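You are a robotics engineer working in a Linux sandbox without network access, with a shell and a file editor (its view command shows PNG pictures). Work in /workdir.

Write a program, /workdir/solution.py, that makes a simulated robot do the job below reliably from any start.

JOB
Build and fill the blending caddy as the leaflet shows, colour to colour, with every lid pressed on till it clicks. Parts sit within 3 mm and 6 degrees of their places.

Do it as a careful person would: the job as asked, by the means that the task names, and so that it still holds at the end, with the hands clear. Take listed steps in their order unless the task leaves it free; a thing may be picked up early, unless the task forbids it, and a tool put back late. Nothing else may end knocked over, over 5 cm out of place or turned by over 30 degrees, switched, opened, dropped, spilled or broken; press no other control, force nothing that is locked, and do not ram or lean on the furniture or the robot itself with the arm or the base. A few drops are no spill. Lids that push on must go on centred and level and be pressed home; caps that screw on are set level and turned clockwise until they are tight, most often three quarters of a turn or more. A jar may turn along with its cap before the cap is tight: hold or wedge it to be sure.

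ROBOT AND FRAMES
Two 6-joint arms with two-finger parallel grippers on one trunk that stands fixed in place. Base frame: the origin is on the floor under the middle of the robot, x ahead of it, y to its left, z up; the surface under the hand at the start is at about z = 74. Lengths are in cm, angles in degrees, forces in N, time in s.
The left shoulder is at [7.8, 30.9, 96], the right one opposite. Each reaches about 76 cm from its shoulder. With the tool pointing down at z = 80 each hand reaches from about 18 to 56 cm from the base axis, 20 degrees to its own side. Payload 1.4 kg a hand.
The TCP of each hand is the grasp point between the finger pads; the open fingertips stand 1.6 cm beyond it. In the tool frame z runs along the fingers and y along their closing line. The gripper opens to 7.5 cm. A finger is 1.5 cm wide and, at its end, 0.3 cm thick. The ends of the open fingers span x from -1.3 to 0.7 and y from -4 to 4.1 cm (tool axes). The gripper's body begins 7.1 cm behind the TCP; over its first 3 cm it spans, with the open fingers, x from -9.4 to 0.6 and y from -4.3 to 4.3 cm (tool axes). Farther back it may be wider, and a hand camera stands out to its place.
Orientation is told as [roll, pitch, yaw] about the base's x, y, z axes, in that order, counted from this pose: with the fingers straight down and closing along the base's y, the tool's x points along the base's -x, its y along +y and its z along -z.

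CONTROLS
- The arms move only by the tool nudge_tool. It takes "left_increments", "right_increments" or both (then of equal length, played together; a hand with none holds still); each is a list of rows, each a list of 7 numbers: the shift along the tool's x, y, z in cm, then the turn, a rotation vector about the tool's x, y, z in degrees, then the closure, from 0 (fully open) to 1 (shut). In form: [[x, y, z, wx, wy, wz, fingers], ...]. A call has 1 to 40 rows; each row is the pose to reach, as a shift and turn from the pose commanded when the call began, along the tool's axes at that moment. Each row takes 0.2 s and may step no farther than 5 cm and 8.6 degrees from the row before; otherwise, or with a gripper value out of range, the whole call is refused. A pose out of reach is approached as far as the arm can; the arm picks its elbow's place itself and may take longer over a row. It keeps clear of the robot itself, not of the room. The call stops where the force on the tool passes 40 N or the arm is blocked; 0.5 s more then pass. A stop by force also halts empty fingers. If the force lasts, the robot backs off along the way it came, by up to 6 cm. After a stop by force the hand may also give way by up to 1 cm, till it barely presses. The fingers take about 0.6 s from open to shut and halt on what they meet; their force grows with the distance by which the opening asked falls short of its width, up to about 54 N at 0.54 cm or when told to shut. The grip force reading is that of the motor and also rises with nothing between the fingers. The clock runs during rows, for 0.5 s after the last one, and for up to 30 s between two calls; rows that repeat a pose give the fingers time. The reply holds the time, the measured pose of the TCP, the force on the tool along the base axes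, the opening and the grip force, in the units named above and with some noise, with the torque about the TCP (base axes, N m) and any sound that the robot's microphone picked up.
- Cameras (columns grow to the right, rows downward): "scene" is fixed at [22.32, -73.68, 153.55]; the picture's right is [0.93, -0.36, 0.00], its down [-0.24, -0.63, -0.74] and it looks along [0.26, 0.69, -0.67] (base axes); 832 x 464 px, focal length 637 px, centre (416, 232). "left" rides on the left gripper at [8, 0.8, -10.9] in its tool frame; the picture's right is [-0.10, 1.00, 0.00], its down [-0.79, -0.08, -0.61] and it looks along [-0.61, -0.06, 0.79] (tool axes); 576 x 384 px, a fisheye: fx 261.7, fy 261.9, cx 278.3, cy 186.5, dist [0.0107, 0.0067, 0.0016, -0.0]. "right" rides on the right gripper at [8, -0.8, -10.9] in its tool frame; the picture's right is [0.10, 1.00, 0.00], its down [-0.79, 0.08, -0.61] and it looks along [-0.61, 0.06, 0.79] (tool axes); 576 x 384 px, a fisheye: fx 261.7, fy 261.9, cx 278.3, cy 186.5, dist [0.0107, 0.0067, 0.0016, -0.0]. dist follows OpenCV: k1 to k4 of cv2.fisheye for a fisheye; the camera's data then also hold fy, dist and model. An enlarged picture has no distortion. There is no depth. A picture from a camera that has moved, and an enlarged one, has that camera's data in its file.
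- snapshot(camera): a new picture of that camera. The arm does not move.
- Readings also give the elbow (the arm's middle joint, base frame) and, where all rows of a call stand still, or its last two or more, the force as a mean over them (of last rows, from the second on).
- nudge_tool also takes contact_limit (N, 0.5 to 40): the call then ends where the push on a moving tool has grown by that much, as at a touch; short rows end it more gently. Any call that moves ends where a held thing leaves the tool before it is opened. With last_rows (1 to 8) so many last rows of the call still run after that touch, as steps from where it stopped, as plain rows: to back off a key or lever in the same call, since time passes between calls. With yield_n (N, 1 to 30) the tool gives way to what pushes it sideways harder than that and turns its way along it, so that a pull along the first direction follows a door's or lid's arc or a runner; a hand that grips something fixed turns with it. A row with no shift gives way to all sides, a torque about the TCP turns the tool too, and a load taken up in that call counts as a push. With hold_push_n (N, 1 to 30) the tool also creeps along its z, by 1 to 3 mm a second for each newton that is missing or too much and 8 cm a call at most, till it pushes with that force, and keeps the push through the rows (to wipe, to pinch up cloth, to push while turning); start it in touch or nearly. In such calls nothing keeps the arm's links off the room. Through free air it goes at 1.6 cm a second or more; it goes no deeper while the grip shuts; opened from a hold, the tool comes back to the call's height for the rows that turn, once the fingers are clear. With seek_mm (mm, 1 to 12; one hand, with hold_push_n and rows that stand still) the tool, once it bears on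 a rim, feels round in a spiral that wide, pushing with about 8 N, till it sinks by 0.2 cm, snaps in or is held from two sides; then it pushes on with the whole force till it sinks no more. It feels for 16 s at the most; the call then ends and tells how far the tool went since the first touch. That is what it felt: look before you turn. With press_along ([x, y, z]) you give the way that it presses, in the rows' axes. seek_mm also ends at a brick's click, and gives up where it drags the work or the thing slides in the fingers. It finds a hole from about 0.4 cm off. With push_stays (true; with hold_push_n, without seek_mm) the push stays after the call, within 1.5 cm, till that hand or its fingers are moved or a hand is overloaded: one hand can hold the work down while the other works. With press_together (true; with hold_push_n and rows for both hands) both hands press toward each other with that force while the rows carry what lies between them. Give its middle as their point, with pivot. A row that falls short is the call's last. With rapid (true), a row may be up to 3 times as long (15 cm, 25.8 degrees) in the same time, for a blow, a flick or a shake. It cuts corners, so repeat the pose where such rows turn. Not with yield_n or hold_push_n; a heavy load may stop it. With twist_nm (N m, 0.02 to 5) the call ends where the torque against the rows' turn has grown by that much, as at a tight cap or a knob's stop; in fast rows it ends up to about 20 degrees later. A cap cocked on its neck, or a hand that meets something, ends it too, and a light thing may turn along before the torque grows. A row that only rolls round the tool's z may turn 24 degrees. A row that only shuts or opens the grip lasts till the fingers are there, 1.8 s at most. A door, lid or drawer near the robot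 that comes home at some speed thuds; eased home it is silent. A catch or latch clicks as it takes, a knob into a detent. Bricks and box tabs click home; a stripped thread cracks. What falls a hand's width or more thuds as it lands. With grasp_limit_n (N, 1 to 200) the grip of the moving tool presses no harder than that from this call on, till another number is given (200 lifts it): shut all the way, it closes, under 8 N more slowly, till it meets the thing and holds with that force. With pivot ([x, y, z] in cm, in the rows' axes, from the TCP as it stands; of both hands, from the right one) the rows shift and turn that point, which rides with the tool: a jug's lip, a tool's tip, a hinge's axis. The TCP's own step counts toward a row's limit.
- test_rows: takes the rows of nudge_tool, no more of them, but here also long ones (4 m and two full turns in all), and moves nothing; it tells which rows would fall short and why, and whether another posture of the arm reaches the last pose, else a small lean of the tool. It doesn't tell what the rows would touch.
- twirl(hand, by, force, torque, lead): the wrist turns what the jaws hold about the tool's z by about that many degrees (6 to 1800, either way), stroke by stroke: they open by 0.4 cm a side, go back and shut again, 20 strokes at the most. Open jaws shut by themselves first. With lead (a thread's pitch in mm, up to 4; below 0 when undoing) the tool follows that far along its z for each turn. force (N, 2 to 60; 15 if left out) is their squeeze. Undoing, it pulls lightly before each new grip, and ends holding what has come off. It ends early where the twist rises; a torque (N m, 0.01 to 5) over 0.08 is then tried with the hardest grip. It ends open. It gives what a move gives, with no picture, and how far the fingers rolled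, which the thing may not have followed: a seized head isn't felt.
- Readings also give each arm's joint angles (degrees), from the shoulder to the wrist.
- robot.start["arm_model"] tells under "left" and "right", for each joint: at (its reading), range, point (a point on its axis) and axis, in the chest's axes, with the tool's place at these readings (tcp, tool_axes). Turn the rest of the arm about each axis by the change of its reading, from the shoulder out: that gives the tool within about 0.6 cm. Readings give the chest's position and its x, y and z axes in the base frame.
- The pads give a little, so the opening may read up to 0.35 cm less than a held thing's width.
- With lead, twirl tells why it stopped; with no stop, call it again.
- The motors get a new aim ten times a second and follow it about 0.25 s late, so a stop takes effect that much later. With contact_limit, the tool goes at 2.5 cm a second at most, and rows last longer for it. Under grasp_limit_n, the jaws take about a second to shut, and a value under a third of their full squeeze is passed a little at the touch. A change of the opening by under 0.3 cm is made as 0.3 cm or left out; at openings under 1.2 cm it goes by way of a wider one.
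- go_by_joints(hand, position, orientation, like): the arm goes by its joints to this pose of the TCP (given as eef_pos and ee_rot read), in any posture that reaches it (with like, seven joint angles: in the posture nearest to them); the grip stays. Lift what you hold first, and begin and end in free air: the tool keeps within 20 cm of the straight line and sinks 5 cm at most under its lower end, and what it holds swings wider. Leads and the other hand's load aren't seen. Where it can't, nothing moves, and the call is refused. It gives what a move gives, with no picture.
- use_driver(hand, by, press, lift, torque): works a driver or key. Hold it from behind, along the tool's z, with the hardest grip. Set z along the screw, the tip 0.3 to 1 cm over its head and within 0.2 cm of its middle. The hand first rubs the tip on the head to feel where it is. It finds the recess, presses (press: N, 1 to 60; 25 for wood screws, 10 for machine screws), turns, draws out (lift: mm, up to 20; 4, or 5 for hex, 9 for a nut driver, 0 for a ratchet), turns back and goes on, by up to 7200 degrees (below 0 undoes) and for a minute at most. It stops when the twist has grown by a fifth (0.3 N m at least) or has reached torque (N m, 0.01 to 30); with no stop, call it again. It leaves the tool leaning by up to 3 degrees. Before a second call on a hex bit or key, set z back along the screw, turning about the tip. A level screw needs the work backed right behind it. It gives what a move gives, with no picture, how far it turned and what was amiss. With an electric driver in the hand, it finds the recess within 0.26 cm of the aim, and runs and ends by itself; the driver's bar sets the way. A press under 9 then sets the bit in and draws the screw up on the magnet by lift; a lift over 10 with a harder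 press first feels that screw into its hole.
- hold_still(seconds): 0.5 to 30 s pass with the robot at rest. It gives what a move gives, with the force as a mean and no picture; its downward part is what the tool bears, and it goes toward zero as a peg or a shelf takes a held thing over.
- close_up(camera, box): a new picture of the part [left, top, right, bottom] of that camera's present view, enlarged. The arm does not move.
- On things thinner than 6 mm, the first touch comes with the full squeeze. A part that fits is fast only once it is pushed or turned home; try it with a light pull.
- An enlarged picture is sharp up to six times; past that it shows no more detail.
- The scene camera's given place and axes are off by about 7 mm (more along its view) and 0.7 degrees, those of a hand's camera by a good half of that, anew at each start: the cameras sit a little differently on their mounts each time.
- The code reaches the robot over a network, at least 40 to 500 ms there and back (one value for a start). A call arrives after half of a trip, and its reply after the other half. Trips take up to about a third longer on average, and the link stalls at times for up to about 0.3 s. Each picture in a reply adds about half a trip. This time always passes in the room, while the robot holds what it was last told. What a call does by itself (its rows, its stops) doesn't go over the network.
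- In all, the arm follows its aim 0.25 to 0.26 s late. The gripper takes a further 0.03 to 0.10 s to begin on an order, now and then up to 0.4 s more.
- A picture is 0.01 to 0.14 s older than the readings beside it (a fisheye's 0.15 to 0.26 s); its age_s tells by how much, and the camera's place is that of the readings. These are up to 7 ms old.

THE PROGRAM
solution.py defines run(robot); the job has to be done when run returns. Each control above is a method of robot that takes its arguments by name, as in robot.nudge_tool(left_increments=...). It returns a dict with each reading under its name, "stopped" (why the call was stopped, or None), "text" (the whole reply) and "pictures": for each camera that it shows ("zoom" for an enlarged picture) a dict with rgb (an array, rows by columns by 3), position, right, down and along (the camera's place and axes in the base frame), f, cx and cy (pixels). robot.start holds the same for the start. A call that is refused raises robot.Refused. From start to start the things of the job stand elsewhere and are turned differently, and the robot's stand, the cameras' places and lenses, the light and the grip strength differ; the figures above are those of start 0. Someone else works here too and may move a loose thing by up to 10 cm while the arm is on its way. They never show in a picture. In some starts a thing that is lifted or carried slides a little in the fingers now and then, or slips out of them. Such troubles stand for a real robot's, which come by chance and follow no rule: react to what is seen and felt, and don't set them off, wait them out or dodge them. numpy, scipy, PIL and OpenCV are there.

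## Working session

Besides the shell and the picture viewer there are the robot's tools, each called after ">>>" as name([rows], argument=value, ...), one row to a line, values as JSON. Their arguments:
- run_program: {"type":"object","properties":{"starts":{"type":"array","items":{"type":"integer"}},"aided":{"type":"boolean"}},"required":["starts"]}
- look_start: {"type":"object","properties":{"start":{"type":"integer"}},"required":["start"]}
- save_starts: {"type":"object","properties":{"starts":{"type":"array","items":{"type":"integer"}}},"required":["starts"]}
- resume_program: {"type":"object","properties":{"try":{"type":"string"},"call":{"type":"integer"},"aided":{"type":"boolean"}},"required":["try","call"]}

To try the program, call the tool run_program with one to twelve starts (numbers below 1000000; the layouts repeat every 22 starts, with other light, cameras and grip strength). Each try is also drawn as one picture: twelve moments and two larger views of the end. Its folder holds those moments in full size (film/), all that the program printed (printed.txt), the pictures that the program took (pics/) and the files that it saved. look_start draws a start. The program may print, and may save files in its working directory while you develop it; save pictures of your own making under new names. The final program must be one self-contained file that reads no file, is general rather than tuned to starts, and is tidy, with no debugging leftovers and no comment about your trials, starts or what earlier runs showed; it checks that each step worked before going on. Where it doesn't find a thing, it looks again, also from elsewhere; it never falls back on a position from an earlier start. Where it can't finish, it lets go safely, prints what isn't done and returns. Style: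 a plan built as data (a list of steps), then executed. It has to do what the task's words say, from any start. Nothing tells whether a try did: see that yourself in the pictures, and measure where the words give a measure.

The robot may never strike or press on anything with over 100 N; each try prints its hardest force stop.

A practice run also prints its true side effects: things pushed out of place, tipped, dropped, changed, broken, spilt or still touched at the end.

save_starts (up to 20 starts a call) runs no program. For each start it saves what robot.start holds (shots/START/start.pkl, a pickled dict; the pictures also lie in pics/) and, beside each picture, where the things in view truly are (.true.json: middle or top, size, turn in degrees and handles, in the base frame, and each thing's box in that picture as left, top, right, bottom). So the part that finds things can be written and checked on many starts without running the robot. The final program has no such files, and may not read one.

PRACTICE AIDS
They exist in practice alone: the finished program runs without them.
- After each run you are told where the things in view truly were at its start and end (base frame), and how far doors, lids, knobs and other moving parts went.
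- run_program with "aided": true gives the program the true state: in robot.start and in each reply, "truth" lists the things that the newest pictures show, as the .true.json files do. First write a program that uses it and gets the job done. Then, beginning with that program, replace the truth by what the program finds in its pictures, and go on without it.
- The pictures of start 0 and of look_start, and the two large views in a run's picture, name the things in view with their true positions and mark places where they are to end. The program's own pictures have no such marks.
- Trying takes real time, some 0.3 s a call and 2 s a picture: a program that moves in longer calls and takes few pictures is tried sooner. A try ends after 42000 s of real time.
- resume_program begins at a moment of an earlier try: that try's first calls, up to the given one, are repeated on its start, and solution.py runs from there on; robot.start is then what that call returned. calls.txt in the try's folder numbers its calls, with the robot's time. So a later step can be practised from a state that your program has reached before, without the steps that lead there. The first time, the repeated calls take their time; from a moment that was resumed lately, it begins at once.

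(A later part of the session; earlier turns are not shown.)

>>> run_program(starts=[103,104,105,106,107,108,109,111,113,117,132,134], aided=false)

```text
start 103: the program ran to its end; ended at 1633 s after 833 calls; force stops 0; side effects: none; picture: runs/048_start103/film.png
truly, at the start (base frame, cm): caddy base middle [46.4, 6.8, 75.0], turned -85.0 degrees; pink ink cube middle [43.1, 31.8, 75.9], turned -82.0 degrees; pink mini blender middle [51.4, -25.6, 80.0], turned -91.0 degrees; orange ink cube middle [35.6, 38.3, 75.9], turned 68.0 degrees; orange mini blender middle [51.6, -11.8, 80.0], turned -91.0 degrees; yellow ink cube middle [51.8, 32.3, 75.9], turned -30.0 degrees; yellow mini blender middle [51.3, -30.2, 80.0], turned -91.0 degrees; teal ink cube middle [38.4, 25.0, 75.9], turned 4.0 degrees; teal mini blender middle [51.5, -16.4, 80.0], turned -91.0 degrees; purple ink cube middle [29.1, 42.5, 75.6], turned 46.0 degrees; purple mini blender middle [51.4, -21.0, 80.0], turned -91.0 degrees; wooden upright middle [42.6, -14.8, 79.3], turned -91.0 degrees; wooden upright middle [42.3, -26.8, 79.3], turned -91.0 degrees; tool rail middle [34.1, -20.7, 76.2], turned -91.0 degrees; pink lid middle [53.9, 24.3, 75.4], turned -147.0 degrees; orange lid middle [43.5, 25.8, 75.4], turned -83.0 degrees
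truly, at the end (base frame, cm): caddy base middle [29.8, 6.8, 75.0], turned -84.0 degrees; pink ink cube middle [26.2, 14.8, 76.4], turned -84.0 degrees; pink mini blender middle [32.3, 15.7, 81.8], turned -42.0 degrees; orange ink cube middle [26.5, 10.7, 76.4], turned 6.0 degrees; orange mini blender middle [32.8, 11.5, 81.8], turned -71.0 degrees; yellow ink cube middle [27.0, 6.5, 76.4], turned -84.0 degrees; yellow mini blender middle [33.1, 7.2, 81.8], turned -40.0 degrees; teal ink cube middle [27.4, 2.3, 76.4], turned -84.0 degrees; teal mini blender middle [33.6, 3.1, 81.8], turned -56.0 degrees; purple ink cube middle [27.8, -1.8, 76.4], turned 6.0 degrees; purple mini blender middle [33.9, -1.1, 81.8], turned -50.0 degrees; wooden upright middle [34.3, -4.0, 79.1], turned -84.0 degrees; wooden upright middle [32.0, 18.3, 79.1], turned -84.0 degrees; tool rail middle [33.1, 7.2, 82.8], turned -84.0 degrees; pink lid middle [26.2, 14.8, 77.4], turned -174.0 degrees; orange lid middle [26.5, 10.7, 77.4], turned -174.0 degrees
Done: the caddy is built and filled.

start 104: the program ran to its end; ended at 1582 s after 824 calls; force stops 0; side effects: none; picture: runs/048_start104/film.png
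truly, at the start (base frame, cm): caddy base middle [50.9, 5.5, 75.0], turned 38.0 degrees; pink ink cube middle [59.3, 32.4, 75.9], turned -48.0 degrees; pink mini blender middle [56.9, -31.5, 80.0], turned -106.0 degrees; orange ink cube middle [36.2, 40.1, 75.7], turned 133.0 degrees; orange mini blender middle [60.6, -18.2, 80.0], turned -106.0 degrees; yellow ink cube middle [57.5, 38.8, 75.9], turned -82.0 degrees; yellow mini blender middle [55.7, -35.9, 80.0], turned -106.0 degrees; teal ink cube middle [50.1, 32.2, 75.9], turned -4.0 degrees; teal mini blender middle [59.4, -22.6, 80.0], turned -106.0 degrees; purple ink cube middle [42.2, 36.6, 75.9], turned -174.0 degrees; purple mini blender middle [58.1, -27.1, 80.0], turned -106.0 degrees; wooden upright middle [51.1, -18.9, 79.3], turned -106.0 degrees; wooden upright middle [47.9, -30.4, 79.3], turned -106.0 degrees; tool rail middle [41.5, -22.4, 76.2], turned -106.0 degrees; pink lid middle [58.7, 26.8, 75.4], turned -89.0 degrees; orange lid middle [50.7, 26.1, 75.4], turned -81.0 degrees
truly, at the end (base frame, cm): caddy base middle [38.1, 1.0, 75.0], turned 57.0 degrees; pink ink cube middle [35.9, -7.7, 76.4], turned -123.0 degrees; pink mini blender middle [30.8, -4.1, 81.8], turned -65.0 degrees; orange ink cube middle [38.2, -4.2, 76.4], turned 147.0 degrees; orange mini blender middle [33.1, -0.6, 81.8], turned -64.0 degrees; yellow ink cube middle [40.5, -0.7, 76.4], turned -123.0 degrees; yellow mini blender middle [35.2, 2.8, 81.8], turned -57.0 degrees; teal ink cube middle [42.8, 2.8, 76.4], turned -33.0 degrees; teal mini blender middle [37.6, 6.4, 81.8], turned -87.0 degrees; purple ink cube middle [45.1, 6.4, 76.4], turned 146.0 degrees; purple mini blender middle [40.0, 10.0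, 81.8], turned -49.0 degrees; wooden upright middle [29.2, -6.6, 79.1], turned -123.0 degrees; wooden upright middle [41.5, 12.1, 79.1], turned -123.0 degrees; tool rail middle [35.4, 2.8, 82.8], turned -123.0 degrees; pink lid middle [35.9, -7.7, 77.4], turned -123.0 degrees; orange lid middle [38.2, -4.2, 77.4], turned -123.0 degrees
Sliding the base: the base is not where it was.
Done: the caddy is built and filled.

start 105: the program ran to its end; ended at 1615 s after 785 calls; force stops 0; side effects: none; picture: runs/048_start105/film.png
truly, at the start (base frame, cm): caddy base middle [50.7, 10.6, 75.0], turned -159.0 degrees; pink ink cube middle [39.1, 26.6, 75.9], turned -6.0 degrees; pink mini blender middle [57.2, -29.5, 80.0], turned -98.0 degrees; orange ink cube middle [33.6, 41.5, 75.0], turned 109.0 degrees; orange mini blender middle [59.3, -15.8, 80.0], turned -98.0 degrees; yellow ink cube middle [61.1, 37.2, 75.7], turned -60.0 degrees; yellow mini blender middle [56.5, -34.0, 80.0], turned -98.0 degrees; teal ink cube middle [37.8, 32.3, 75.9], turned 92.0 degrees; teal mini blender middle [58.6, -20.4, 80.0], turned -98.0 degrees; purple ink cube middle [50.7, 38.3, 75.9], turned -81.0 degrees; purple mini blender middle [57.9, -24.9, 80.0], turned -98.0 degrees; wooden upright middle [49.9, -17.7, 79.3], turned -98.0 degrees; wooden upright middle [48.1, -29.5, 79.3], turned -98.0 degrees; tool rail middle [40.8, -22.4, 76.2], turned -98.0 degrees; pink lid middle [58.9, 25.1, 75.4], turned 54.0 degrees; orange lid middle [36.3, 48.2, 75.1], turned -43.0 degrees
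truly, at the end (base frame, cm): caddy base middle [39.0, 1.3, 75.0], turned -178.0 degrees; pink ink cube middle [47.3, 4.5, 76.4], turned 2.0 degrees; pink mini blender middle [47.6, -1.5, 81.8], turned -74.0 degrees; orange ink cube middle [43.0, 4.3, 76.4], turned 92.0 degrees; orange mini blender middle [43.4, -1.7, 81.8], turned -81.0 degrees; yellow ink cube middle [38.9, 4.1, 76.4], turned -88.0 degrees; yellow mini blender middle [39.1, -1.9, 81.8], turned -51.0 degrees; teal ink cube middle [34.7, 4.0, 76.4], turned 92.0 degrees; teal mini blender middle [34.9, -2.0, 81.8], turned -52.0 degrees; purple ink cube middle [30.5, 3.8, 76.4], turned -88.0 degrees; purple mini blender middle [30.8, -2.3, 81.8], turned -51.0 degrees; wooden upright middle [50.3, -1.6, 79.1], turned -178.0 degrees; wooden upright middle [27.9, -2.4, 79.1], turned 2.0 degrees; tool rail middle [39.1, -2.0, 82.8], turned -178.0 degrees; pink lid middle [47.3, 4.5, 77.4], turned 92.0 degrees; orange lid middle [43.0, 4.3, 77.4], turned -178.0 degrees
Done: the caddy is built and filled.

start 106: the program ran to its end; ended at 1536 s after 794 calls; force stops 0; side effects: none; picture: runs/048_start106/film.png
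truly, at the start (base frame, cm): caddy base middle [54.8, 12.6, 75.0], turned -91.0 degrees; pink ink cube middle [48.0, 37.3, 75.9], turned -86.0 degrees; pink mini blender middle [57.3, -22.4, 80.0], turned -97.0 degrees; orange ink cube middle [53.2, 48.9, 75.9], turned -108.0 degrees; orange mini blender middle [59.0, -8.7, 80.0], turned -97.0 degrees; yellow ink cube middle [56.0, 43.3, 75.9], turned -88.0 degrees; yellow mini blender middle [56.7, -26.9, 80.0], turned -97.0 degrees; teal ink cube middle [35.0, 28.5, 75.6], turned 90.0 degrees; teal mini blender middle [58.4, -13.2, 80.0], turned -97.0 degrees; purple ink cube middle [48.0, 43.3, 75.9], turned -83.0 degrees; purple mini blender middle [57.8, -17.8, 80.0], turned -97.0 degrees; wooden upright middle [49.7, -10.7, 79.3], turned -97.0 degrees; wooden upright middle [48.1, -22.6, 79.3], turned -97.0 degrees; tool rail middle [40.7, -15.6, 76.2], turned -97.0 degrees; pink lid middle [60.7, 29.1, 75.1], turned -1.0 degrees; orange lid middle [48.0, 31.3, 75.4], turned -87.0 degrees
truly, at the end (base frame, cm): caddy base middle [34.8, 11.2, 75.0], turned -82.0 degrees; pink ink cube middle [30.8, 19.1, 76.4], turned -82.0 degrees; pink mini blender middle [37.1, 20.1, 81.8], turned -38.0 degrees; orange ink cube middle [31.4, 15.0, 76.4], turned -172.0 degrees; orange mini blender middle [37.6, 16.0, 81.8], turned -66.0 degrees; yellow ink cube middle [32.0, 10.9, 76.4], turned -82.0 degrees; yellow mini blender middle [38.1, 11.9, 81.8], turned -34.0 degrees; teal ink cube middle [32.5, 6.6, 76.4], turned 8.0 degrees; teal mini blender middle [38.8, 7.7, 81.8], turned -50.0 degrees; purple ink cube middle [33.1, 2.5, 76.4], turned -172.0 degrees; purple mini blender middle [39.4, 3.4, 81.8],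 turned -81.0 degrees; wooden upright middle [39.7, 0.6, 79.1], turned -82.0 degrees; wooden upright middle [36.5, 22.8, 79.1], turned -82.0 degrees; tool rail middle [38.2, 11.8, 82.8], turned -82.0 degrees; pink lid middle [30.8, 19.1, 77.4], turned -81.0 degrees; orange lid middle [31.4, 15.0, 77.4], turned -82.0 degrees
Done: the caddy is built and filled.

start 107: the program ran to its end; ended at 1553 s after 808 calls; force stops 0; side effects: none; picture: runs/048_start107/film.png
truly, at the start (base frame, cm): caddy base middle [43.1, 2.0, 75.0], turned -98.0 degrees; pink ink cube middle [35.7, 27.4, 75.9], turned 59.0 degrees; pink mini blender middle [46.2, -34.9, 80.0], turned -102.0 degrees; orange ink cube middle [22.8, 33.0, 75.0], turned -53.0 degrees; orange mini blender middle [49.1, -21.4, 80.0], turned -102.0 degrees; yellow ink cube middle [51.2, 35.0, 75.6], turned -94.0 degrees; yellow mini blender middle [45.2, -39.4, 80.0], turned -102.0 degrees; teal ink cube middle [38.7, 42.6, 75.9], turned -98.0 degrees; teal mini blender middle [48.1, -25.9, 80.0], turned -102.0 degrees; purple ink cube middle [35.8, 36.6, 75.9], turned 49.0 degrees; purple mini blender middle [47.1, -30.4, 80.0], turned -102.0 degrees; wooden upright middle [39.6, -22.6, 79.3], turned -102.0 degrees; wooden upright middle [37.1, -34.4, 79.3], turned -102.0 degrees; tool rail middle [30.2, -26.8, 76.2], turned -102.0 degrees; pink lid middle [49.4, 19.8, 75.4], turned 144.0 degrees; orange lid middle [31.8, 42.5, 75.4], turned -139.0 degrees
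truly, at the end (base frame, cm): caddy base middle [31.1, 1.1, 75.0], turned -87.0 degrees; pink ink cube middle [27.7, 9.3, 76.4], turned 3.0 degrees; pink mini blender middle [34.0, 9.9, 81.8], turned -28.0 degrees; orange ink cube middle [28.0, 5.1, 76.4], turned 3.0 degrees; orange mini blender middle [34.2, 5.7, 81.8], turned -69.0 degrees; yellow ink cube middle [28.2, 0.9, 76.4], turned -177.0 degrees; yellow mini blender middle [34.5, 1.5, 81.8], turned -69.0 degrees; teal ink cube middle [28.5, -3.3, 76.4], turned -177.0 degrees; teal mini blender middle [34.7, -2.8, 81.8], turned -54.0 degrees; purple ink cube middle [28.6, -7.5, 76.4], turned -87.0 degrees; purple mini blender middle [34.8, -7.0, 81.8], turned -77.0 degrees; wooden upright middle [35.0, -9.9, 79.1], turned -87.0 degrees; wooden upright middle [33.8, 12.5, 79.1], turned -87.0 degrees; tool rail middle [34.4, 1.4, 82.8], turned -87.0 degrees; pink lid middle [27.7, 9.3, 77.4], turned 93.0 degrees; orange lid middle [28.0, 5.1, 77.4], turned 94.0 degrees
Done: the caddy is built and filled.

start 108: the program ran to its end; ended at 1525 s after 779 calls; force stops 0; side effects: none; picture: runs/048_start108/film.png
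truly, at the start (base frame, cm): caddy base middle [47.7, 10.7, 75.0], turned -91.0 degrees; pink ink cube middle [43.0, 37.3, 75.9], turned -86.0 degrees; pink mini blender middle [51.5, -20.9, 80.0], turned -90.0 degrees; orange ink cube middle [31.2, 49.8, 75.9], turned 148.0 degrees; orange mini blender middle [51.5, -7.1, 80.0], turned -90.0 degrees; yellow ink cube middle [43.3, 50.4, 75.9], turned 145.0 degrees; yellow mini blender middle [51.5, -25.5, 80.0], turned -90.0 degrees; teal ink cube middle [29.6, 28.9, 75.5], turned 176.0 degrees; teal mini blender middle [51.5, -11.7, 80.0], turned -90.0 degrees; purple ink cube middle [43.0, 43.3, 75.9], turned -83.0 degrees; purple mini blender middle [51.5, -16.3, 80.0], turned -90.0 degrees; wooden upright middle [42.5, -10.3, 79.3], turned -90.0 degrees; wooden upright middle [42.5, -22.3, 79.3], turned -90.0 degrees; tool rail middle [34.2, -16.3, 76.2], turned -90.0 degrees; pink lid middle [55.3, 31.4, 75.4], turned 61.0 degrees; orange lid middle [48.5, 30.1, 75.4], turned -41.0 degrees
truly, at the end (base frame, cm): caddy base middle [31.2, 11.9, 75.0], turned -87.0 degrees; pink ink cube middle [27.9, 20.1, 76.4], turned -87.0 degrees; pink mini blender middle [34.2, 20.7, 81.8], turned -8.0 degrees; orange ink cube middle [28.1, 15.9, 76.4], turned 93.0 degrees; orange mini blender middle [34.3, 16.5, 81.8], turned -59.0 degrees; yellow ink cube middle [28.3, 11.7, 76.4], turned 93.0 degrees; yellow mini blender middle [34.7, 12.2, 81.8], turned -42.0 degrees; teal ink cube middle [28.5, 7.5, 76.4], turned -177.0 degrees; teal mini blender middle [34.9, 7.9, 81.8], turned -66.0 degrees; purple ink cube middle [28.8, 3.3, 76.4], turned -177.0 degrees; purple mini blender middle [35.1, 3.7, 81.8],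 turned -66.0 degrees; wooden upright middle [35.1, 0.9, 79.1], turned -87.0 degrees; wooden upright middle [33.9, 23.3, 79.1], turned -87.0 degrees; tool rail middle [34.5, 12.2, 82.8], turned -87.0 degrees; pink lid middle [27.9, 20.1, 77.4], turned 3.0 degrees; orange lid middle [28.1, 15.9, 77.4], turned -87.0 degrees
Done: the caddy is built and filled.

start 109: the program ran to its end; ended at 1740 s after 878 calls; force stops 0; side effects: none; picture: runs/048_start109/film.png
truly, at the start (base frame, cm): caddy base middle [44.8, 9.8, 75.0], turned 8.0 degrees; pink ink cube middle [54.3, 48.5, 75.9], turned 167.0 degrees; pink mini blender middle [52.3, -27.0, 80.0], turned -97.0 degrees; orange ink cube middle [24.9, 44.5, 75.0], turned 102.0 degrees; orange mini blender middle [54.1, -13.3, 80.0], turned -97.0 degrees; yellow ink cube middle [52.0, 30.3, 75.9], turned 21.0 degrees; yellow mini blender middle [51.7, -31.6, 80.0], turned -97.0 degrees; teal ink cube middle [35.0, 31.3, 75.9], turned -93.0 degrees; teal mini blender middle [53.5, -17.9, 80.0], turned -97.0 degrees; purple ink cube middle [42.5, 46.3, 75.9], turned 20.0 degrees; purple mini blender middle [52.9, -22.5, 80.0], turned -97.0 degrees; wooden upright middle [44.7, -15.4, 79.3], turned -97.0 degrees; wooden upright middle [43.2, -27.3, 79.3], turned -97.0 degrees; tool rail middle [35.7, -20.3, 76.2], turned -97.0 degrees; pink lid middle [32.8, 53.5, 75.2], turned -73.0 degrees; orange lid middle [45.1, 32.2, 75.4], turned -16.0 degrees
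truly, at the end (base frame, cm): caddy base middle [36.2, 2.5, 75.0], turned -8.0 degrees; pink ink cube middle [27.5, 0.8, 76.4], turned 82.0 degrees; pink mini blender middle [28.5, 7.0, 81.8], turned -38.0 degrees; orange ink cube middle [31.6, 0.2, 76.4], turned -8.0 degrees; orange mini blender middle [32.5, 6.5, 81.8], turned -81.0 degrees; yellow ink cube middle [35.7, -0.4, 76.4], turned -8.0 degrees; yellow mini blender middle [36.7, 5.9, 81.8], turned -44.0 degrees; teal ink cube middle [40.0, -1.1, 76.4], turned -98.0 degrees; teal mini blender middle [40.7, 5.4, 81.8], turned -59.0 degrees; purple ink cube middle [44.1, -1.6, 76.4], turned -8.0 degrees; purple mini blender middle [45.0, 4.7, 81.8], turned -45.0 degrees; wooden upright middle [47.8, 4.2, 79.1], turned -8.0 degrees; wooden upright middle [25.6, 7.4, 79.1], turned 172.0 degrees; tool rail middle [36.7, 5.8, 82.8], turned 172.0 degrees; pink lid middle [27.5, 0.8, 77.4], turned 172.0 degrees; orange lid middle [31.6, 0.2, 77.4], turned -8.0 degrees
Trying to stand the first upright in its slot: stopped in row 10 (right hand): the held thing left the tool; the commanded pose is now the measured one.
Trying to stand the first upright in its slot: the first upright seems to lie differently at each look.
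Trying to stand the first upright in its slot: the first upright is not where it was.
Done: the caddy is built and filled.

start 111: the program ran to its end; ended at 1714 s after 845 calls; force stops 0; side effects: none; picture: runs/048_start111/film.png
truly, at the start (base frame, cm): caddy base middle [50.0, 13.2, 75.0], turned -160.0 degrees; pink ink cube middle [46.7, 37.0, 75.9], turned 12.0 degrees; pink mini blender middle [57.5, -19.5, 80.0], turned -99.0 degrees; orange ink cube middle [50.0, 43.6, 75.9], turned -133.0 degrees; orange mini blender middle [59.7, -5.9, 80.0], turned -99.0 degrees; yellow ink cube middle [60.9, 42.1, 75.9], turned -110.0 degrees; yellow mini blender middle [56.7, -24.1, 80.0], turned -99.0 degrees; teal ink cube middle [41.8, 30.7, 75.9], turned -14.0 degrees; teal mini blender middle [59.0, -10.4, 80.0], turned -99.0 degrees; purple ink cube middle [39.7, 39.6, 75.9], turned -75.0 degrees; purple mini blender middle [58.2, -15.0, 80.0], turned -99.0 degrees; wooden upright middle [50.3, -7.6, 79.3], turned -99.0 degrees; wooden upright middle [48.4, -19.4, 79.3], turned -99.0 degrees; tool rail middle [41.2, -12.1, 76.2], turned -99.0 degrees; pink lid middle [56.7, 31.0, 75.4], turned -97.0 degrees; orange lid middle [58.7, 47.8, 75.4], turned 96.0 degrees
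truly, at the end (base frame, cm): caddy base middle [38.7, 9.7, 75.0], turned -179.0 degrees; pink ink cube middle [47.0, 12.7, 76.4], turned 1.0 degrees; pink mini blender middle [47.3, 6.6, 81.8], turned -39.0 degrees; orange ink cube middle [42.8, 12.7, 76.4], turned -179.0 degrees; orange mini blender middle [43.1, 6.6, 81.8], turned -75.0 degrees; yellow ink cube middle [38.7, 12.5, 76.4], turned -89.0 degrees; yellow mini blender middle [38.7, 6.5, 81.8], turned -69.0 degrees; teal ink cube middle [34.4, 12.5, 76.4], turned 1.0 degrees; teal mini blender middle [34.7, 6.5, 81.8], turned -84.0 degrees; purple ink cube middle [30.2, 12.4, 76.4], turned -89.0 degrees; purple mini blender middle [30.4, 6.4, 81.8], turned -45.0 degrees; wooden upright middle [27.5, 6.2, 79.1], turned 1.0 degrees; wooden upright middle [49.9, 6.6, 79.1], turned -179.0 degrees; tool rail middle [38.8, 6.4, 82.8], turned -179.0 degrees; pink lid middle [47.0, 12.7, 77.4], turned -89.0 degrees; orange lid middle [42.8, 12.7, 77.4], turned 90.0 degrees
Trying to press the teal lid on: the fingers stopped at 1.0 cm instead of 3.3.
Done: the caddy is built and filled.

start 113: the program ran to its end; ended at 2464 s after 1114 calls; force stops 0; side effects: none; picture: runs/048_start113/film.png
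truly, at the start (base frame, cm): caddy base middle [50.3, 6.2, 75.0], turned 158.0 degrees; pink ink cube middle [43.2, 32.1, 75.9], turned -63.0 degrees; pink mini blender middle [55.0, -29.9, 80.0], turned -103.0 degrees; orange ink cube middle [41.0, 40.7, 75.9], turned -110.0 degrees; orange mini blender middle [58.1, -16.5, 80.0], turned -103.0 degrees; yellow ink cube middle [51.4, 47.1, 75.9], turned -3.0 degrees; yellow mini blender middle [53.9, -34.4, 80.0], turned -103.0 degrees; teal ink cube middle [50.6, 29.3, 75.9], turned 155.0 degrees; teal mini blender middle [57.0, -21.0, 80.0], turned -103.0 degrees; purple ink cube middle [54.8, 39.1, 75.9], turned -21.0 degrees; purple mini blender middle [56.0, -25.5, 80.0], turned -103.0 degrees; wooden upright middle [48.6, -17.6, 79.3], turned -103.0 degrees; wooden upright middle [45.9, -29.3, 79.3], turned -103.0 degrees; tool rail middle [39.1, -21.6, 76.2], turned -103.0 degrees; pink lid middle [35.8, 31.7, 75.4], turned 151.0 degrees; orange lid middle [50.3, 23.5, 75.4], turned 79.0 degrees
truly, at the end (base frame, cm): caddy base middle [40.4, 7.0, 75.0], turned 141.0 degrees; pink ink cube middle [48.8, 4.0, 76.4], turned -129.0 degrees; pink mini blender middle [52.7, 21.0, 75.1], turned -102.0 degrees; orange ink cube middle [45.5, 6.6, 76.4], turned -129.0 degrees; orange mini blender middle [58.1, -16.5, 80.0], turned -103.0 degrees; yellow ink cube middle [42.2, 9.2, 76.4], turned -39.0 degrees; yellow mini blender middle [53.9, -34.4, 80.0], turned -103.0 degrees; teal mini blender middle [57.0, -21.0, 80.0], turned -103.0 degrees; purple ink cube middle [35.7, 14.5, 76.4], turned -39.0 degrees; purple mini blender middle [56.0, -25.5, 80.0], turned -103.0 degrees; wooden upright middle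 [31.0, 13.3, 78.2], turned -38.0 degrees; wooden upright middle [46.9, -2.5, 79.1], turned 141.0 degrees; tool rail middle [38.1, 4.6, 81.9], turned -39.0 degrees; pink lid middle [48.8, 4.0, 77.4], turned 51.0 degrees; orange lid middle [45.5, 6.6, 77.4], turned 51.0 degrees; yellow lid middle [42.2, 9.2, 77.4], turned -39.0 degrees
Sliding the base: the base is not where it was.
Trying to set the teal ink cube in its pocket: stopped in row 6 (left hand): the held thing left the tool; the commanded pose is now the measured one.
Trying to stand the first upright in its slot: the first upright is not seen in its place.
Trying to stand the first upright in its slot: the first upright is not where it was.
Trying to stand the first upright in its slot: the first upright seems to lie differently at each look.
Trying to stand the first upright in its slot: the base is not where it was.
Trying to lay the rail on the uprights: the rail sits awry.
Trying to lay the rail on the uprights: the rail sits awry.
Trying to hang the pink blender in the rail: the base is not where it was.
Trying to hang the pink blender in the rail: the base is not where it was.
Trying to hang the pink blender in the rail: the base is not where it was.
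Trying to hang the pink blender in the rail: the base is not where it was.
Trying to hang the pink blender in the rail: the base is not where it was.
Trying to hang the pink blender in the rail: the base is not where it was.
Trying to hang the pink blender in the rail: the second upright is not seen in its place.
Trying to hang the pink blender in the rail: there is no way to take the second upright.
Trying to hang the pink blender in the rail: the second upright is not where it was.
Trying to hang the pink blender in the rail: the second upright is not where it was.
Trying to hang the pink blender in the rail: the second upright is not where it was.
Trying to hang the pink blender in the rail: the second upright is not where it was.
Not done: hang the pink blender in the rail; hang the orange blender in the rail; hang the yellow blender in the rail; hang the teal blender in the rail; hang the purple blender in the rail; look the caddy over

start 117: the program ran to its end; ended at 1550 s after 786 calls; force stops 0; side effects: none; picture: runs/048_start117/film.png
truly, at the start (base frame, cm): caddy base middle [47.3, 7.2, 75.0], turned -92.0 degrees; pink ink cube middle [53.3, 48.5, 75.8], turned 39.0 degrees; pink mini blender middle [52.5, -33.8, 80.0], turned -104.0 degrees; orange ink cube middle [36.6, 39.2, 75.9], turned 45.0 degrees; orange mini blender middle [56.0, -20.4, 80.0], turned -104.0 degrees; yellow ink cube middle [51.0, 38.3, 75.9], turned -86.0 degrees; yellow mini blender middle [51.4, -38.3, 80.0], turned -104.0 degrees; teal ink cube middle [30.9, 22.8, 75.8], turned 44.0 degrees; teal mini blender middle [54.8, -24.9, 80.0], turned -104.0 degrees; purple ink cube middle [28.0, 39.0, 75.0], turned -102.0 degrees; purple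 mini blender middle [53.7, -29.4, 80.0], turned -104.0 degrees; wooden upright middle [46.4, -21.3, 79.3], turned -104.0 degrees; wooden upright middle [43.5, -32.9, 79.3], turned -104.0 degrees; tool rail middle [36.9, -25.1, 76.2], turned -104.0 degrees; pink lid middle [54.3, 27.2, 75.4], turned -97.0 degrees; orange lid middle [43.5, 26.0, 75.4], turned -85.0 degrees
truly, at the end (base frame, cm): caddy base middle [32.2, 2.5, 75.0], turned -74.0 degrees; pink ink cube middle [27.0, 9.7, 76.4], turned -74.0 degrees; pink mini blender middle [33.1, 11.7, 81.8], turned -37.0 degrees; orange ink cube middle [28.2, 5.7, 76.4], turned -74.0 degrees; orange mini blender middle [34.1, 7.6, 81.8], turned -58.0 degrees; yellow ink cube middle [29.3, 1.7, 76.4], turned -164.0 degrees; yellow mini blender middle [35.3, 3.6, 81.8], turned -50.0 degrees; teal ink cube middle [30.6, -2.4, 76.4], turned -74.0 degrees; teal mini blender middle [36.5, -0.4, 81.8], turned -59.0 degrees; purple ink cube middle [31.7, -6.4, 76.4], turned 106.0 degrees; purple mini blender middle [37.7, -4.4, 81.8], turned -66.0 degrees; wooden upright middle [32.2, 14.2, 79.1], turned -74.0 degrees; wooden upright middle [38.5, -7.3, 79.1], turned -74.0 degrees; tool rail middle [35.4, 3.5, 82.8], turned -74.0 degrees; pink lid middle [27.0, 9.7, 77.4], turned -73.0 degrees; orange lid middle [28.2, 5.7, 77.4], turned -164.0 degrees
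Trying to press the teal lid on: the teal lid is not seen in the hand.
Done: the caddy is built and filled.

start 132: the program ran to its end; ended at 1768 s after 785 calls; force stops 0; side effects: none; picture: runs/048_start132/film.png
truly, at the start (base frame, cm): caddy base middle [52.0, 0.7, 75.0], turned -89.0 degrees; pink ink cube middle [50.4, 25.3, 75.9], turned 83.0 degrees; pink mini blender middle [56.5, -30.9, 80.0], turned -90.0 degrees; orange ink cube middle [41.2, 36.4, 75.9], turned 30.0 degrees; orange mini blender middle [56.5, -17.1, 80.0], turned -90.0 degrees; yellow ink cube middle [56.1, 32.3, 75.9], turned -114.0 degrees; yellow mini blender middle [56.5, -35.5, 80.0], turned -90.0 degrees; teal ink cube middle [37.5, 21.4, 75.9], turned -100.0 degrees; teal mini blender middle [56.5, -21.7, 80.0], turned -90.0 degrees; purple ink cube middle [47.5, 37.3, 75.9], turned 176.0 degrees; purple mini blender middle [56.5, -26.3, 80.0], turned -90.0 degrees; wooden upright middle [47.5, -20.3, 79.3], turned -90.0 degrees; wooden upright middle [47.5, -32.3, 79.3], turned -90.0 degrees; tool rail middle [39.2, -26.3, 76.2], turned -90.0 degrees; pink lid middle [52.8, 17.7, 75.4], turned 115.0 degrees; orange lid middle [43.3, 20.4, 75.4], turned 145.0 degrees
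truly, at the end (base frame, cm): caddy base middle [33.7, 1.6, 75.0], turned -90.0 degrees; pink ink cube middle [30.8, 10.0, 76.4], turned 91.0 degrees; pink mini blender middle [37.1, 10.2, 81.8], turned -54.0 degrees; orange ink cube middle [30.7, 5.8, 76.4], turned 0.0 degrees; orange mini blender middle [37.1, 6.0, 81.8], turned -68.0 degrees; yellow ink cube middle [30.9, 1.7, 76.4], turned -180.0 degrees; yellow mini blender middle [37.1, 1.8, 81.8], turned -29.0 degrees; teal ink cube middle [30.8, -2.5, 76.4], turned -179.0 degrees; teal mini blender middle [37.1, -2.5, 81.8], turned -68.0 degrees; purple ink cube middle [30.8, -6.8, 76.4], turned 90.0 degrees; purple mini blender middle [37.1, -6.8, 81.8], turned -83.0 degrees; wooden upright middle [37.1, -9.5, 79.1], turned -90.0 degrees; wooden upright middle [37.0, 12.9, 79.1], turned 90.0 degrees; tool rail middle [37.1, 1.7, 82.8], turned -90.0 degrees; pink lid middle [30.8, 10.0, 77.4], turned 91.0 degrees; orange lid middle [30.7, 5.8, 77.4], turned -179.0 degrees
Done: the caddy is built and filled.

start 134: the program ran to its end; ended at 1536 s after 887 calls; force stops 0; side effects: none; picture: runs/048_start134/film.png
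truly, at the start (base frame, cm): caddy base middle [51.7, 4.9, 75.0], turned -158.0 degrees; pink ink cube middle [35.0, 21.9, 75.5], turned -57.0 degrees; pink mini blender middle [57.5, -27.4, 80.0], turned -96.0 degrees; orange ink cube middle [50.6, 44.6, 75.9], turned -141.0 degrees; orange mini blender middle [59.0, -13.7, 80.0], turned -96.0 degrees; yellow ink cube middle [55.9, 34.1, 75.9], turned -177.0 degrees; yellow mini blender middle [57.0, -32.0, 80.0], turned -96.0 degrees; teal ink cube middle [43.1, 47.0, 75.9], turned -129.0 degrees; teal mini blender middle [58.5, -18.3, 80.0], turned -96.0 degrees; purple ink cube middle [45.0, 36.5, 75.9], turned 147.0 degrees; purple mini blender middle [58.0, -22.8, 80.0], turned -96.0 degrees; wooden upright middle [49.7, -15.9, 79.3], turned -96.0 degrees; wooden upright middle [48.4, -27.8, 79.3], turned -96.0 degrees; tool rail middle [40.8, -21.0, 76.2], turned -96.0 degrees; pink lid middle [56.0, 26.3, 75.4], turned -95.0 degrees; orange lid middle [43.5, 25.4, 75.4], turned -59.0 degrees
truly, at the end (base frame, cm): caddy base middle [38.6, 1.6, 75.0], turned -179.0 degrees; pink ink cube middle [47.0, 4.5, 76.4], turned -179.0 degrees; pink mini blender middle [47.2, -1.4, 81.8], turned -87.0 degrees; orange ink cube middle [42.7, 4.5, 76.4], turned -179.0 degrees; orange mini blender middle [43.0, -1.5, 81.8], turned -78.0 degrees; yellow ink cube middle [38.6, 4.4, 76.4], turned -179.0 degrees; yellow mini blender middle [38.8, -1.5, 81.8], turned -49.0 degrees; teal ink cube middle [34.4, 4.4, 76.4], turned 91.0 degrees; teal mini blender middle [34.6, -1.6, 81.8], turned -64.0 degrees; purple ink cube middle [30.2, 4.4, 76.4], turned 0.0 degrees; purple mini blender middle [30.2, -1.6, 81.8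], turned -48.0 degrees; wooden upright middle [49.9, -1.6, 79.1], turned -179.0 degrees; wooden upright middle [27.5, -1.8, 79.1], turned 1.0 degrees; tool rail middle [38.7, -1.7, 82.8], turned -179.0 degrees; pink lid middle [47.0, 4.5, 77.4], turned -89.0 degrees; orange lid middle [42.7, 4.5, 77.4], turned 1.0 degrees
Sliding the base: the base is not where it was.
Trying to press the purple lid on: the purple lid has shifted in the hand.
Trying to press the purple lid on: the purple lid sits awry.
Done: the caddy is built and filled.
```

```bash
cd /workdir; md5sum solution.py bak/solution_048.py; cat dev/ends.py; python dev/ends.py 048; ls runs/048_start113 runs/048_start113/film; ls runs/048_start113/pics | wc -l
```

```text
3814959ae56c1c7d8dbf0a669781dc81  solution.py
3814959ae56c1c7d8dbf0a669781dc81  bak/solution_048.py
import sys,glob,cv2,numpy as np
ims=[]
for d in sorted(glob.glob(f'/workdir/runs/{sys.argv[1]}_*'),key=lambda d:int(d.split('start')[-1])):
    f=sorted(glob.glob(d+'/pics/*zoom*.png')+glob.glob(d+'/pics/*zoom*.jpg'),key=lambda p:(len(p),p))[-int(sys.argv[2]) if len(sys.argv)>2 else -1]
    im=cv2.resize(cv2.imread(f),(480,480),interpolation=cv2.INTER_AREA); cv2.putText(im,d.split('start')[-1],(5,24),0,.8,(0,255,255),2); ims.append(im)
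while len(ims)%4: ims.append(ims[0]*0)
cv2.imwrite('/workdir/dev/t.png',np.vstack([np.hstack(ims[k:k+4]) for k in range(0,len(ims),4)]))
runs/048_start113:
calls.txt
film
film.png
pics
printed.txt
solution.py

runs/048_start113/film:
00_0s.png
01_79s.png
02_140s.png
03_218s.png
04_335s.png
05_526s.png
06_855s.png
07_1053s.png
08_1306s.png
09_1613s.png
10_2000s.png
11_2464s.png
410
```

View /workdir/runs/048_start113/film.png

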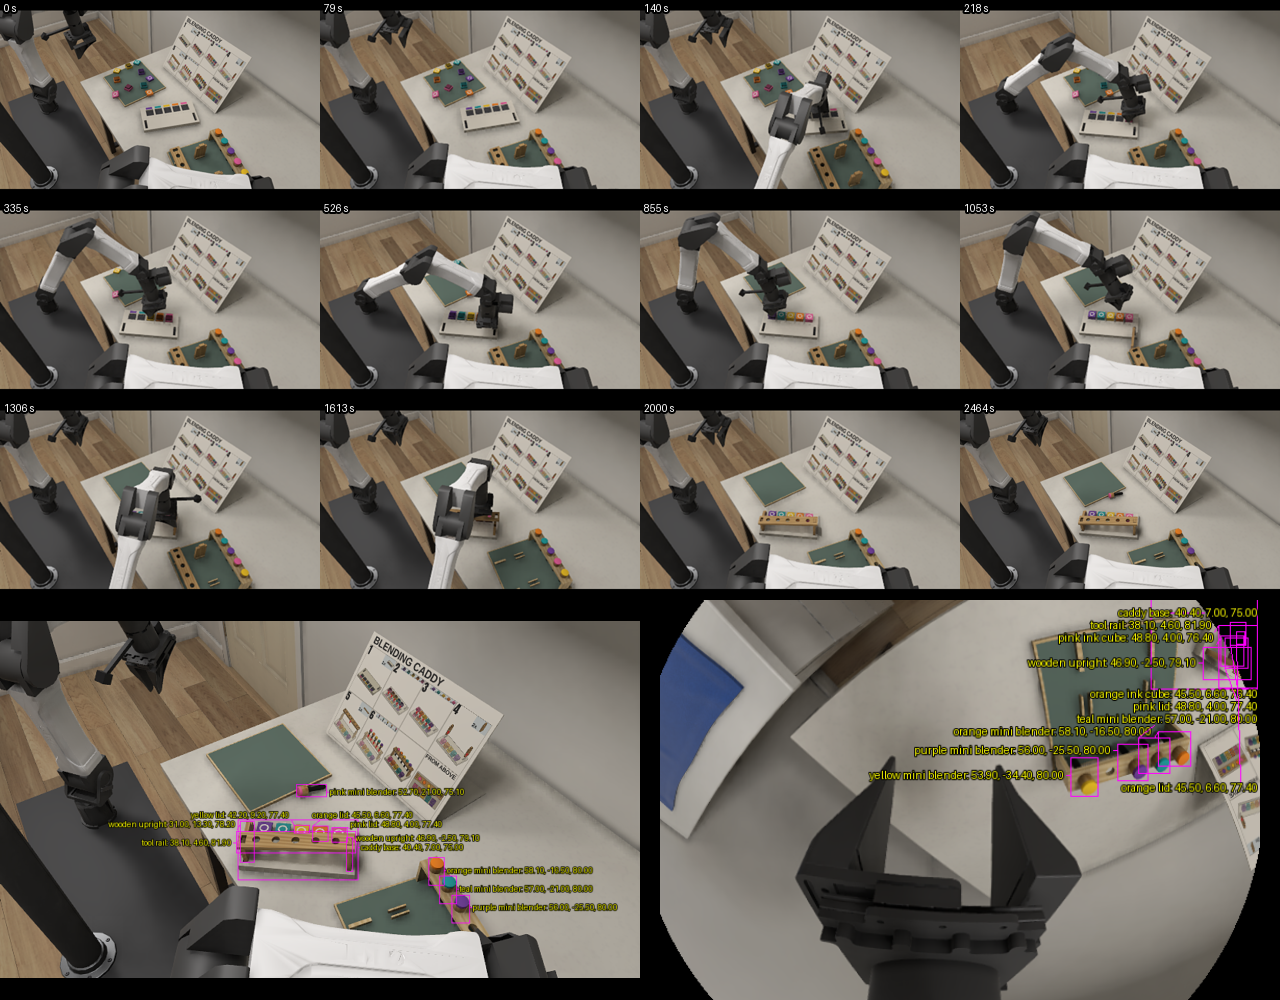

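```bash
cd /workdir; grep -n -i "upright" src/20_shapes.py src/55_parts.py src/60_scene.py src/75_hands.py src/80_builder.py src/70_planner.py; cat src/55_parts.py; ls runs/048_start113/pics | sed -n 1,12p; sed -n 1,5p runs/048_start113/calls.txt
```

```text
src/20_shapes.py:70:        """Both outlines of an upright cone between two (height, radius) pairs."""
src/55_parts.py:41:def upright_shape():
src/55_parts.py:94:    rests: tuple    # for each way that it can be put on the table: its turn from upright, in degrees about x and y
src/55_parts.py:107:UPRIGHT = Kind(2, SLOT_DEPTH, 0.7, 0.28, MAT, BOARD_PINCHES, 35, ((0, 0), (0, 90), (90, 0)))
src/55_parts.py:176:    for name, x in (("first upright", -SLOT_X), ("second upright", SLOT_X)):
src/55_parts.py:177:        yield Part(name, UPRIGHT, upright_shape(), shift((x, SLOT_ROW, -SLOT_DEPTH)))
src/60_scene.py:182:        posts = self.posts(views) if part.kind is UPRIGHT else []
src/60_scene.py:243:            yaws = range(0, 360, 180 if part.kind is UPRIGHT else 30) if 0.5 < tilt_of(T) < 2 else (0, 30, 60)
src/60_scene.py:279:        self.spot([part for part in self.parts.values() if part.kind in (CUBE, LID, UPRIGHT)], views, self.table)
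src/75_hands.py:217:        if not best.good(0.7 if part.kind in (BLENDER, UPRIGHT) else 0.85):
src/70_planner.py:124:        """The easiest pose, as nearly upright as may be, in which a part held by G is laid on the table."""
# ---------------------------------------------------------------- the parts

# The base's origin is the middle of its top; that of every other part is the middle of its foot.
MAT, BASE_TOP = TABLE + 0.9, TABLE + 2.0
PITCH, POCKET_ROW, SLOT_ROW, SLOT_X = 4.2, -2.9, 3.3, 11.2
POCKET_DEPTH, SLOT_DEPTH, CUBE_BODY, SHOULDER_HEIGHT, HANDLE = 0.6, 1.3, 1.4, 7.6, 5.37
COLUMNS = {colour: (k - 2) * PITCH for k, colour in enumerate(COLOURS)}


def base_shape():
    shape = Shape(0.3)
    shape.block((0, 0, -1), (25.2, 13, 2), "any", foot=False, weight=0.3)
    for colour in sorted(COLUMNS, key=lambda colour: abs(COLUMNS[colour])):
        label = (COLUMNS[colour], -5.54, 0.03)
        shape.patch((COLUMNS[colour], POCKET_ROW, 0), (3.43, 3.43), "dark")
        shape.patch(label, (3, 1.2), colour)
        shape.tints.append((colour, corners((3, 1.2, 0.06), label)))
    for x in (-SLOT_X, SLOT_X):
        shape.patch((x, SLOT_ROW, 0), (1.085, 4.485), "dark")
    return shape.done()


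def cube_shape(colour):
    shape = Shape(0.14)
    shape.block((0, 0, 0.7), (3.3, 3.3, 1.4), colour, radius=0.16)
    shape.block((0, 0, 1.5), (2.71, 2.71, 0.6), "dark", radius=0.085, foot=False)
    shape.seam((0, 0, 1.4), (2.71, 2.71), "dark")
    shape.block((0, 0, 1.89), (2.39, 2.39, 0.38), colour, radius=0.06, foot=False)
    shape.seam((0, 0, 1.8), (2.39, 2.39), colour)
    return shape.done(colour)


def lid_shape(colour):
    shape = Shape(0.14)
    shape.block((0, 0, 0.55), (3.3, 3.3, 1.1), colour, radius=0.07)
    shape.disc((0, 0, 1.125), 1.054, "light")
    shape.disc((0, 0, 1.125), 0.742, "light", sign=-1)
    return shape.done(colour)


def upright_shape():
    shape = Shape(0.18)
    shape.block((0, 0, 3.8), (0.98, 4.39, 7.6), "wood")
    shape.block((0, 0, 8.2), (0.98, 1.98, 1.2), "wood", foot=False)
    return shape.done("wood")


def rail_shape():
    shape = Shape(0.25)
    shape.block((0, 0, 0.5), (24.8, 4.19, 1.0), "wood")
    for face, z in ((Z, 1), (-Z, 0)):
        for x in COLUMNS.values():
            shape.disc((x, 0, z), 0.845, "any", face)
        for x in (-SLOT_X, SLOT_X):
            shape.patch((x, 0, z), (1.15, 2.1), "any", face)
    return shape.done("wood")


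def blender_shape(colour):
    shape = Shape(0.14)
    shape.drum(6.9, 7.5, 1.26, colour, (Z,))
    shape.drum(HANDLE, 6.9, 1.3, "wood", (-Z,))
    for point, along, out in shape.around(Z * 6.9, 1.26):
        shape.add(point, along, out, -Z, PAINT, colour)
    for point, along, out in shape.around(Z * 0.02, 0.36):
        shape.add(point, along, -Z, out, CORNER, "dark")
    for low, high in (((1.0, 0.7), (2.3, 0.68)), ((2.3, 0.68), (3.6, 0.6)), ((3.6, 0.6), (4.4, 0.66))):
        shape.flank(low, high, "dark")
    shape.column(0.6, HANDLE, 0.59)
    shape.column(0, 0.6, 0.36)
    return shape.done(colour)


@dataclass(frozen=True)
class Pinch:
    """A place to grip a part: the middle of the stretch that is gripped, and the line along which the fingers close."""
    middle: np.ndarray
    across: np.ndarray
    width: float
    bite: float
    cost: float = 0.0


@dataclass(frozen=True, eq=False)
class Kind:
    """How a sort of part is handled."""
    turns: int      # the number of ways round that it fits
    entry: float    # the height above its place at which it first meets the caddy
    home: float     # the height below which it has surely gone in
    play: float     # how far to the side of its place it may seem to be when it sits there
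    foot: float     # the height of its foot where it is laid out
    pinches: list
    squeeze: float  # newtons
    rests: tuple    # for each way that it can be put on the table: its turn from upright, in degrees about x and y


def flatwise(height):
    """Pinches of top and foot, for a part that stands on its edge."""
    return [Pinch(np.array((0, 1.2, height / 2)), across, height, 0.9, 10) for across in (Z, -Z)]


ANY_FACE = ((0, 0), (0, 90), (0, 180))
BOARD_PINCHES = [Pinch(Z * height, across, width, 2.0, 6.4 - height) for height in (6.4, 3.8, 1.3)
                 for across, width in ((X, 0.98), (Y, 4.39))]
CUBE = Kind(4, POCKET_DEPTH, 0.33, 0.28, MAT, [Pinch(Z * 1.0, Y, 3.3, 0.8), *flatwise(2.05)], 25, ANY_FACE)
LID = Kind(4, 0.68, 0.37, 0.28, MAT, [Pinch(Z * 0.67, Y, 3.3, 0.9), *flatwise(1.1)], 25, ANY_FACE)
UPRIGHT = Kind(2, SLOT_DEPTH, 0.7, 0.28, MAT, BOARD_PINCHES, 35, ((0, 0), (0, 90), (90, 0)))
RAIL = Kind(2, 1.2, 0.2, 0.28, MAT + 0.8, [Pinch(Z * 0.5, Y, 4.19, 1.2), *flatwise(1.0)], 45,
            ((0, 0), (45, 0), (90, 0)))
BLENDER = Kind(16, HANDLE, 3, 0.4, MAT + 1.4, [Pinch(Z * 6.55, Y, 2.6, 1.6), Pinch(Z * 1.8, Y, 1.35, 1.2, 4.5)], 20,
               ((0, 82), (0, 55), (0, 180)))


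@dataclass(eq=False)
class Part:
    """A part, its seat in the base's frame, what bears it there, and where it is: loose, in a hand or on the base."""
    name: str
    kind: Kind
    shape: Shape
    seat: np.ndarray
    support: str = ""
    local: np.ndarray = None
    carrier: object = None
    last: np.ndarray = None  # where it was when it went missing
    regrips: int = 0         # how often it has been laid down on its way
    due: bool = False        # the plan has come to it
    clicked: bool = False    # a lid has been heard to snap on
    fast: bool = False       # it has been seen to sit in its place, and a lid has clicked
    fumbles: list = field(default_factory=list)  # poses of the tool at which a hand did not get hold of it

    @property
    def T(self):
        return self.local if self.carrier is None else self.carrier.T @ self.local

    def put(self, T, carrier=None):
        self.local, self.carrier = T if carrier is None else inv(carrier.T) @ T, carrier

    def lose(self):
        self.last = self.middle
        self.put(None)

    @property
    def centre(self):
        return self.shape.vertices[0].mean(0)

    @property
    def middle(self):
        return apply(self.T, self.centre)

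    def surroundings(self, margin):
        """The corners of a box that is larger than the part by a margin."""
        low, high = self.shape.points.min(0), self.shape.points.max(0)
        return apply(self.T, corners(high - low + 2 * margin * np.array((1, 1, 0.3)), (low + high) / 2))

    def touches(self, points, T):
        """Which points are in or right beside the part when it is at T."""
        return np.min([outside(points, solid) for solid in placed(self.shape.solids, T)], axis=0) < 0.25

    def resting(self, R):
        """Its pose when turned by R, with its middle over the origin and its lowest point level with it."""
        T = pose(R) @ shift(-self.centre)
        return raised(T, -apply(T, self.shape.points)[:, 2].min())

    def rests(self):
        return [self.resting(rot(rad((*angles, 0)))) for angles in self.kind.rests]


def kit():
    """The parts that go on the base."""
    rail_height = SHOULDER_HEIGHT - SLOT_DEPTH
    for colour, x in COLUMNS.items():
        yield Part(f"{colour} cube", CUBE, cube_shape(colour), shift((x, POCKET_ROW, -POCKET_DEPTH)))
    for colour, x in COLUMNS.items():
        yield Part(f"{colour} lid", LID, lid_shape(colour), shift((x, POCKET_ROW, CUBE_BODY - POCKET_DEPTH)),
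                   f"{colour} cube")
    for name, x in (("first upright", -SLOT_X), ("second upright", SLOT_X)):
        yield Part(name, UPRIGHT, upright_shape(), shift((x, SLOT_ROW, -SLOT_DEPTH)))
    yield Part("rail", RAIL, rail_shape(), shift((0, SLOT_ROW, rail_height)))
    for colour, x in COLUMNS.items():
        yield Part(f"{colour} blender", BLENDER, blender_shape(colour), shift((x, SLOT_ROW, rail_height + 1 - HANDLE)),
                   "rail")


000_left.json
000_left.png
000_right.json
000_right.png
000_scene.json
000_scene.png
005_zoom.json
005_zoom.png
008_zoom.json
008_zoom.png
010_zoom.json
010_zoom.png
1 2.8 s nudge_tool
2 5.4 s nudge_tool
3 8.3 s nudge_tool
4 8.4 s close_up
5 12.0 s nudge_tool
```

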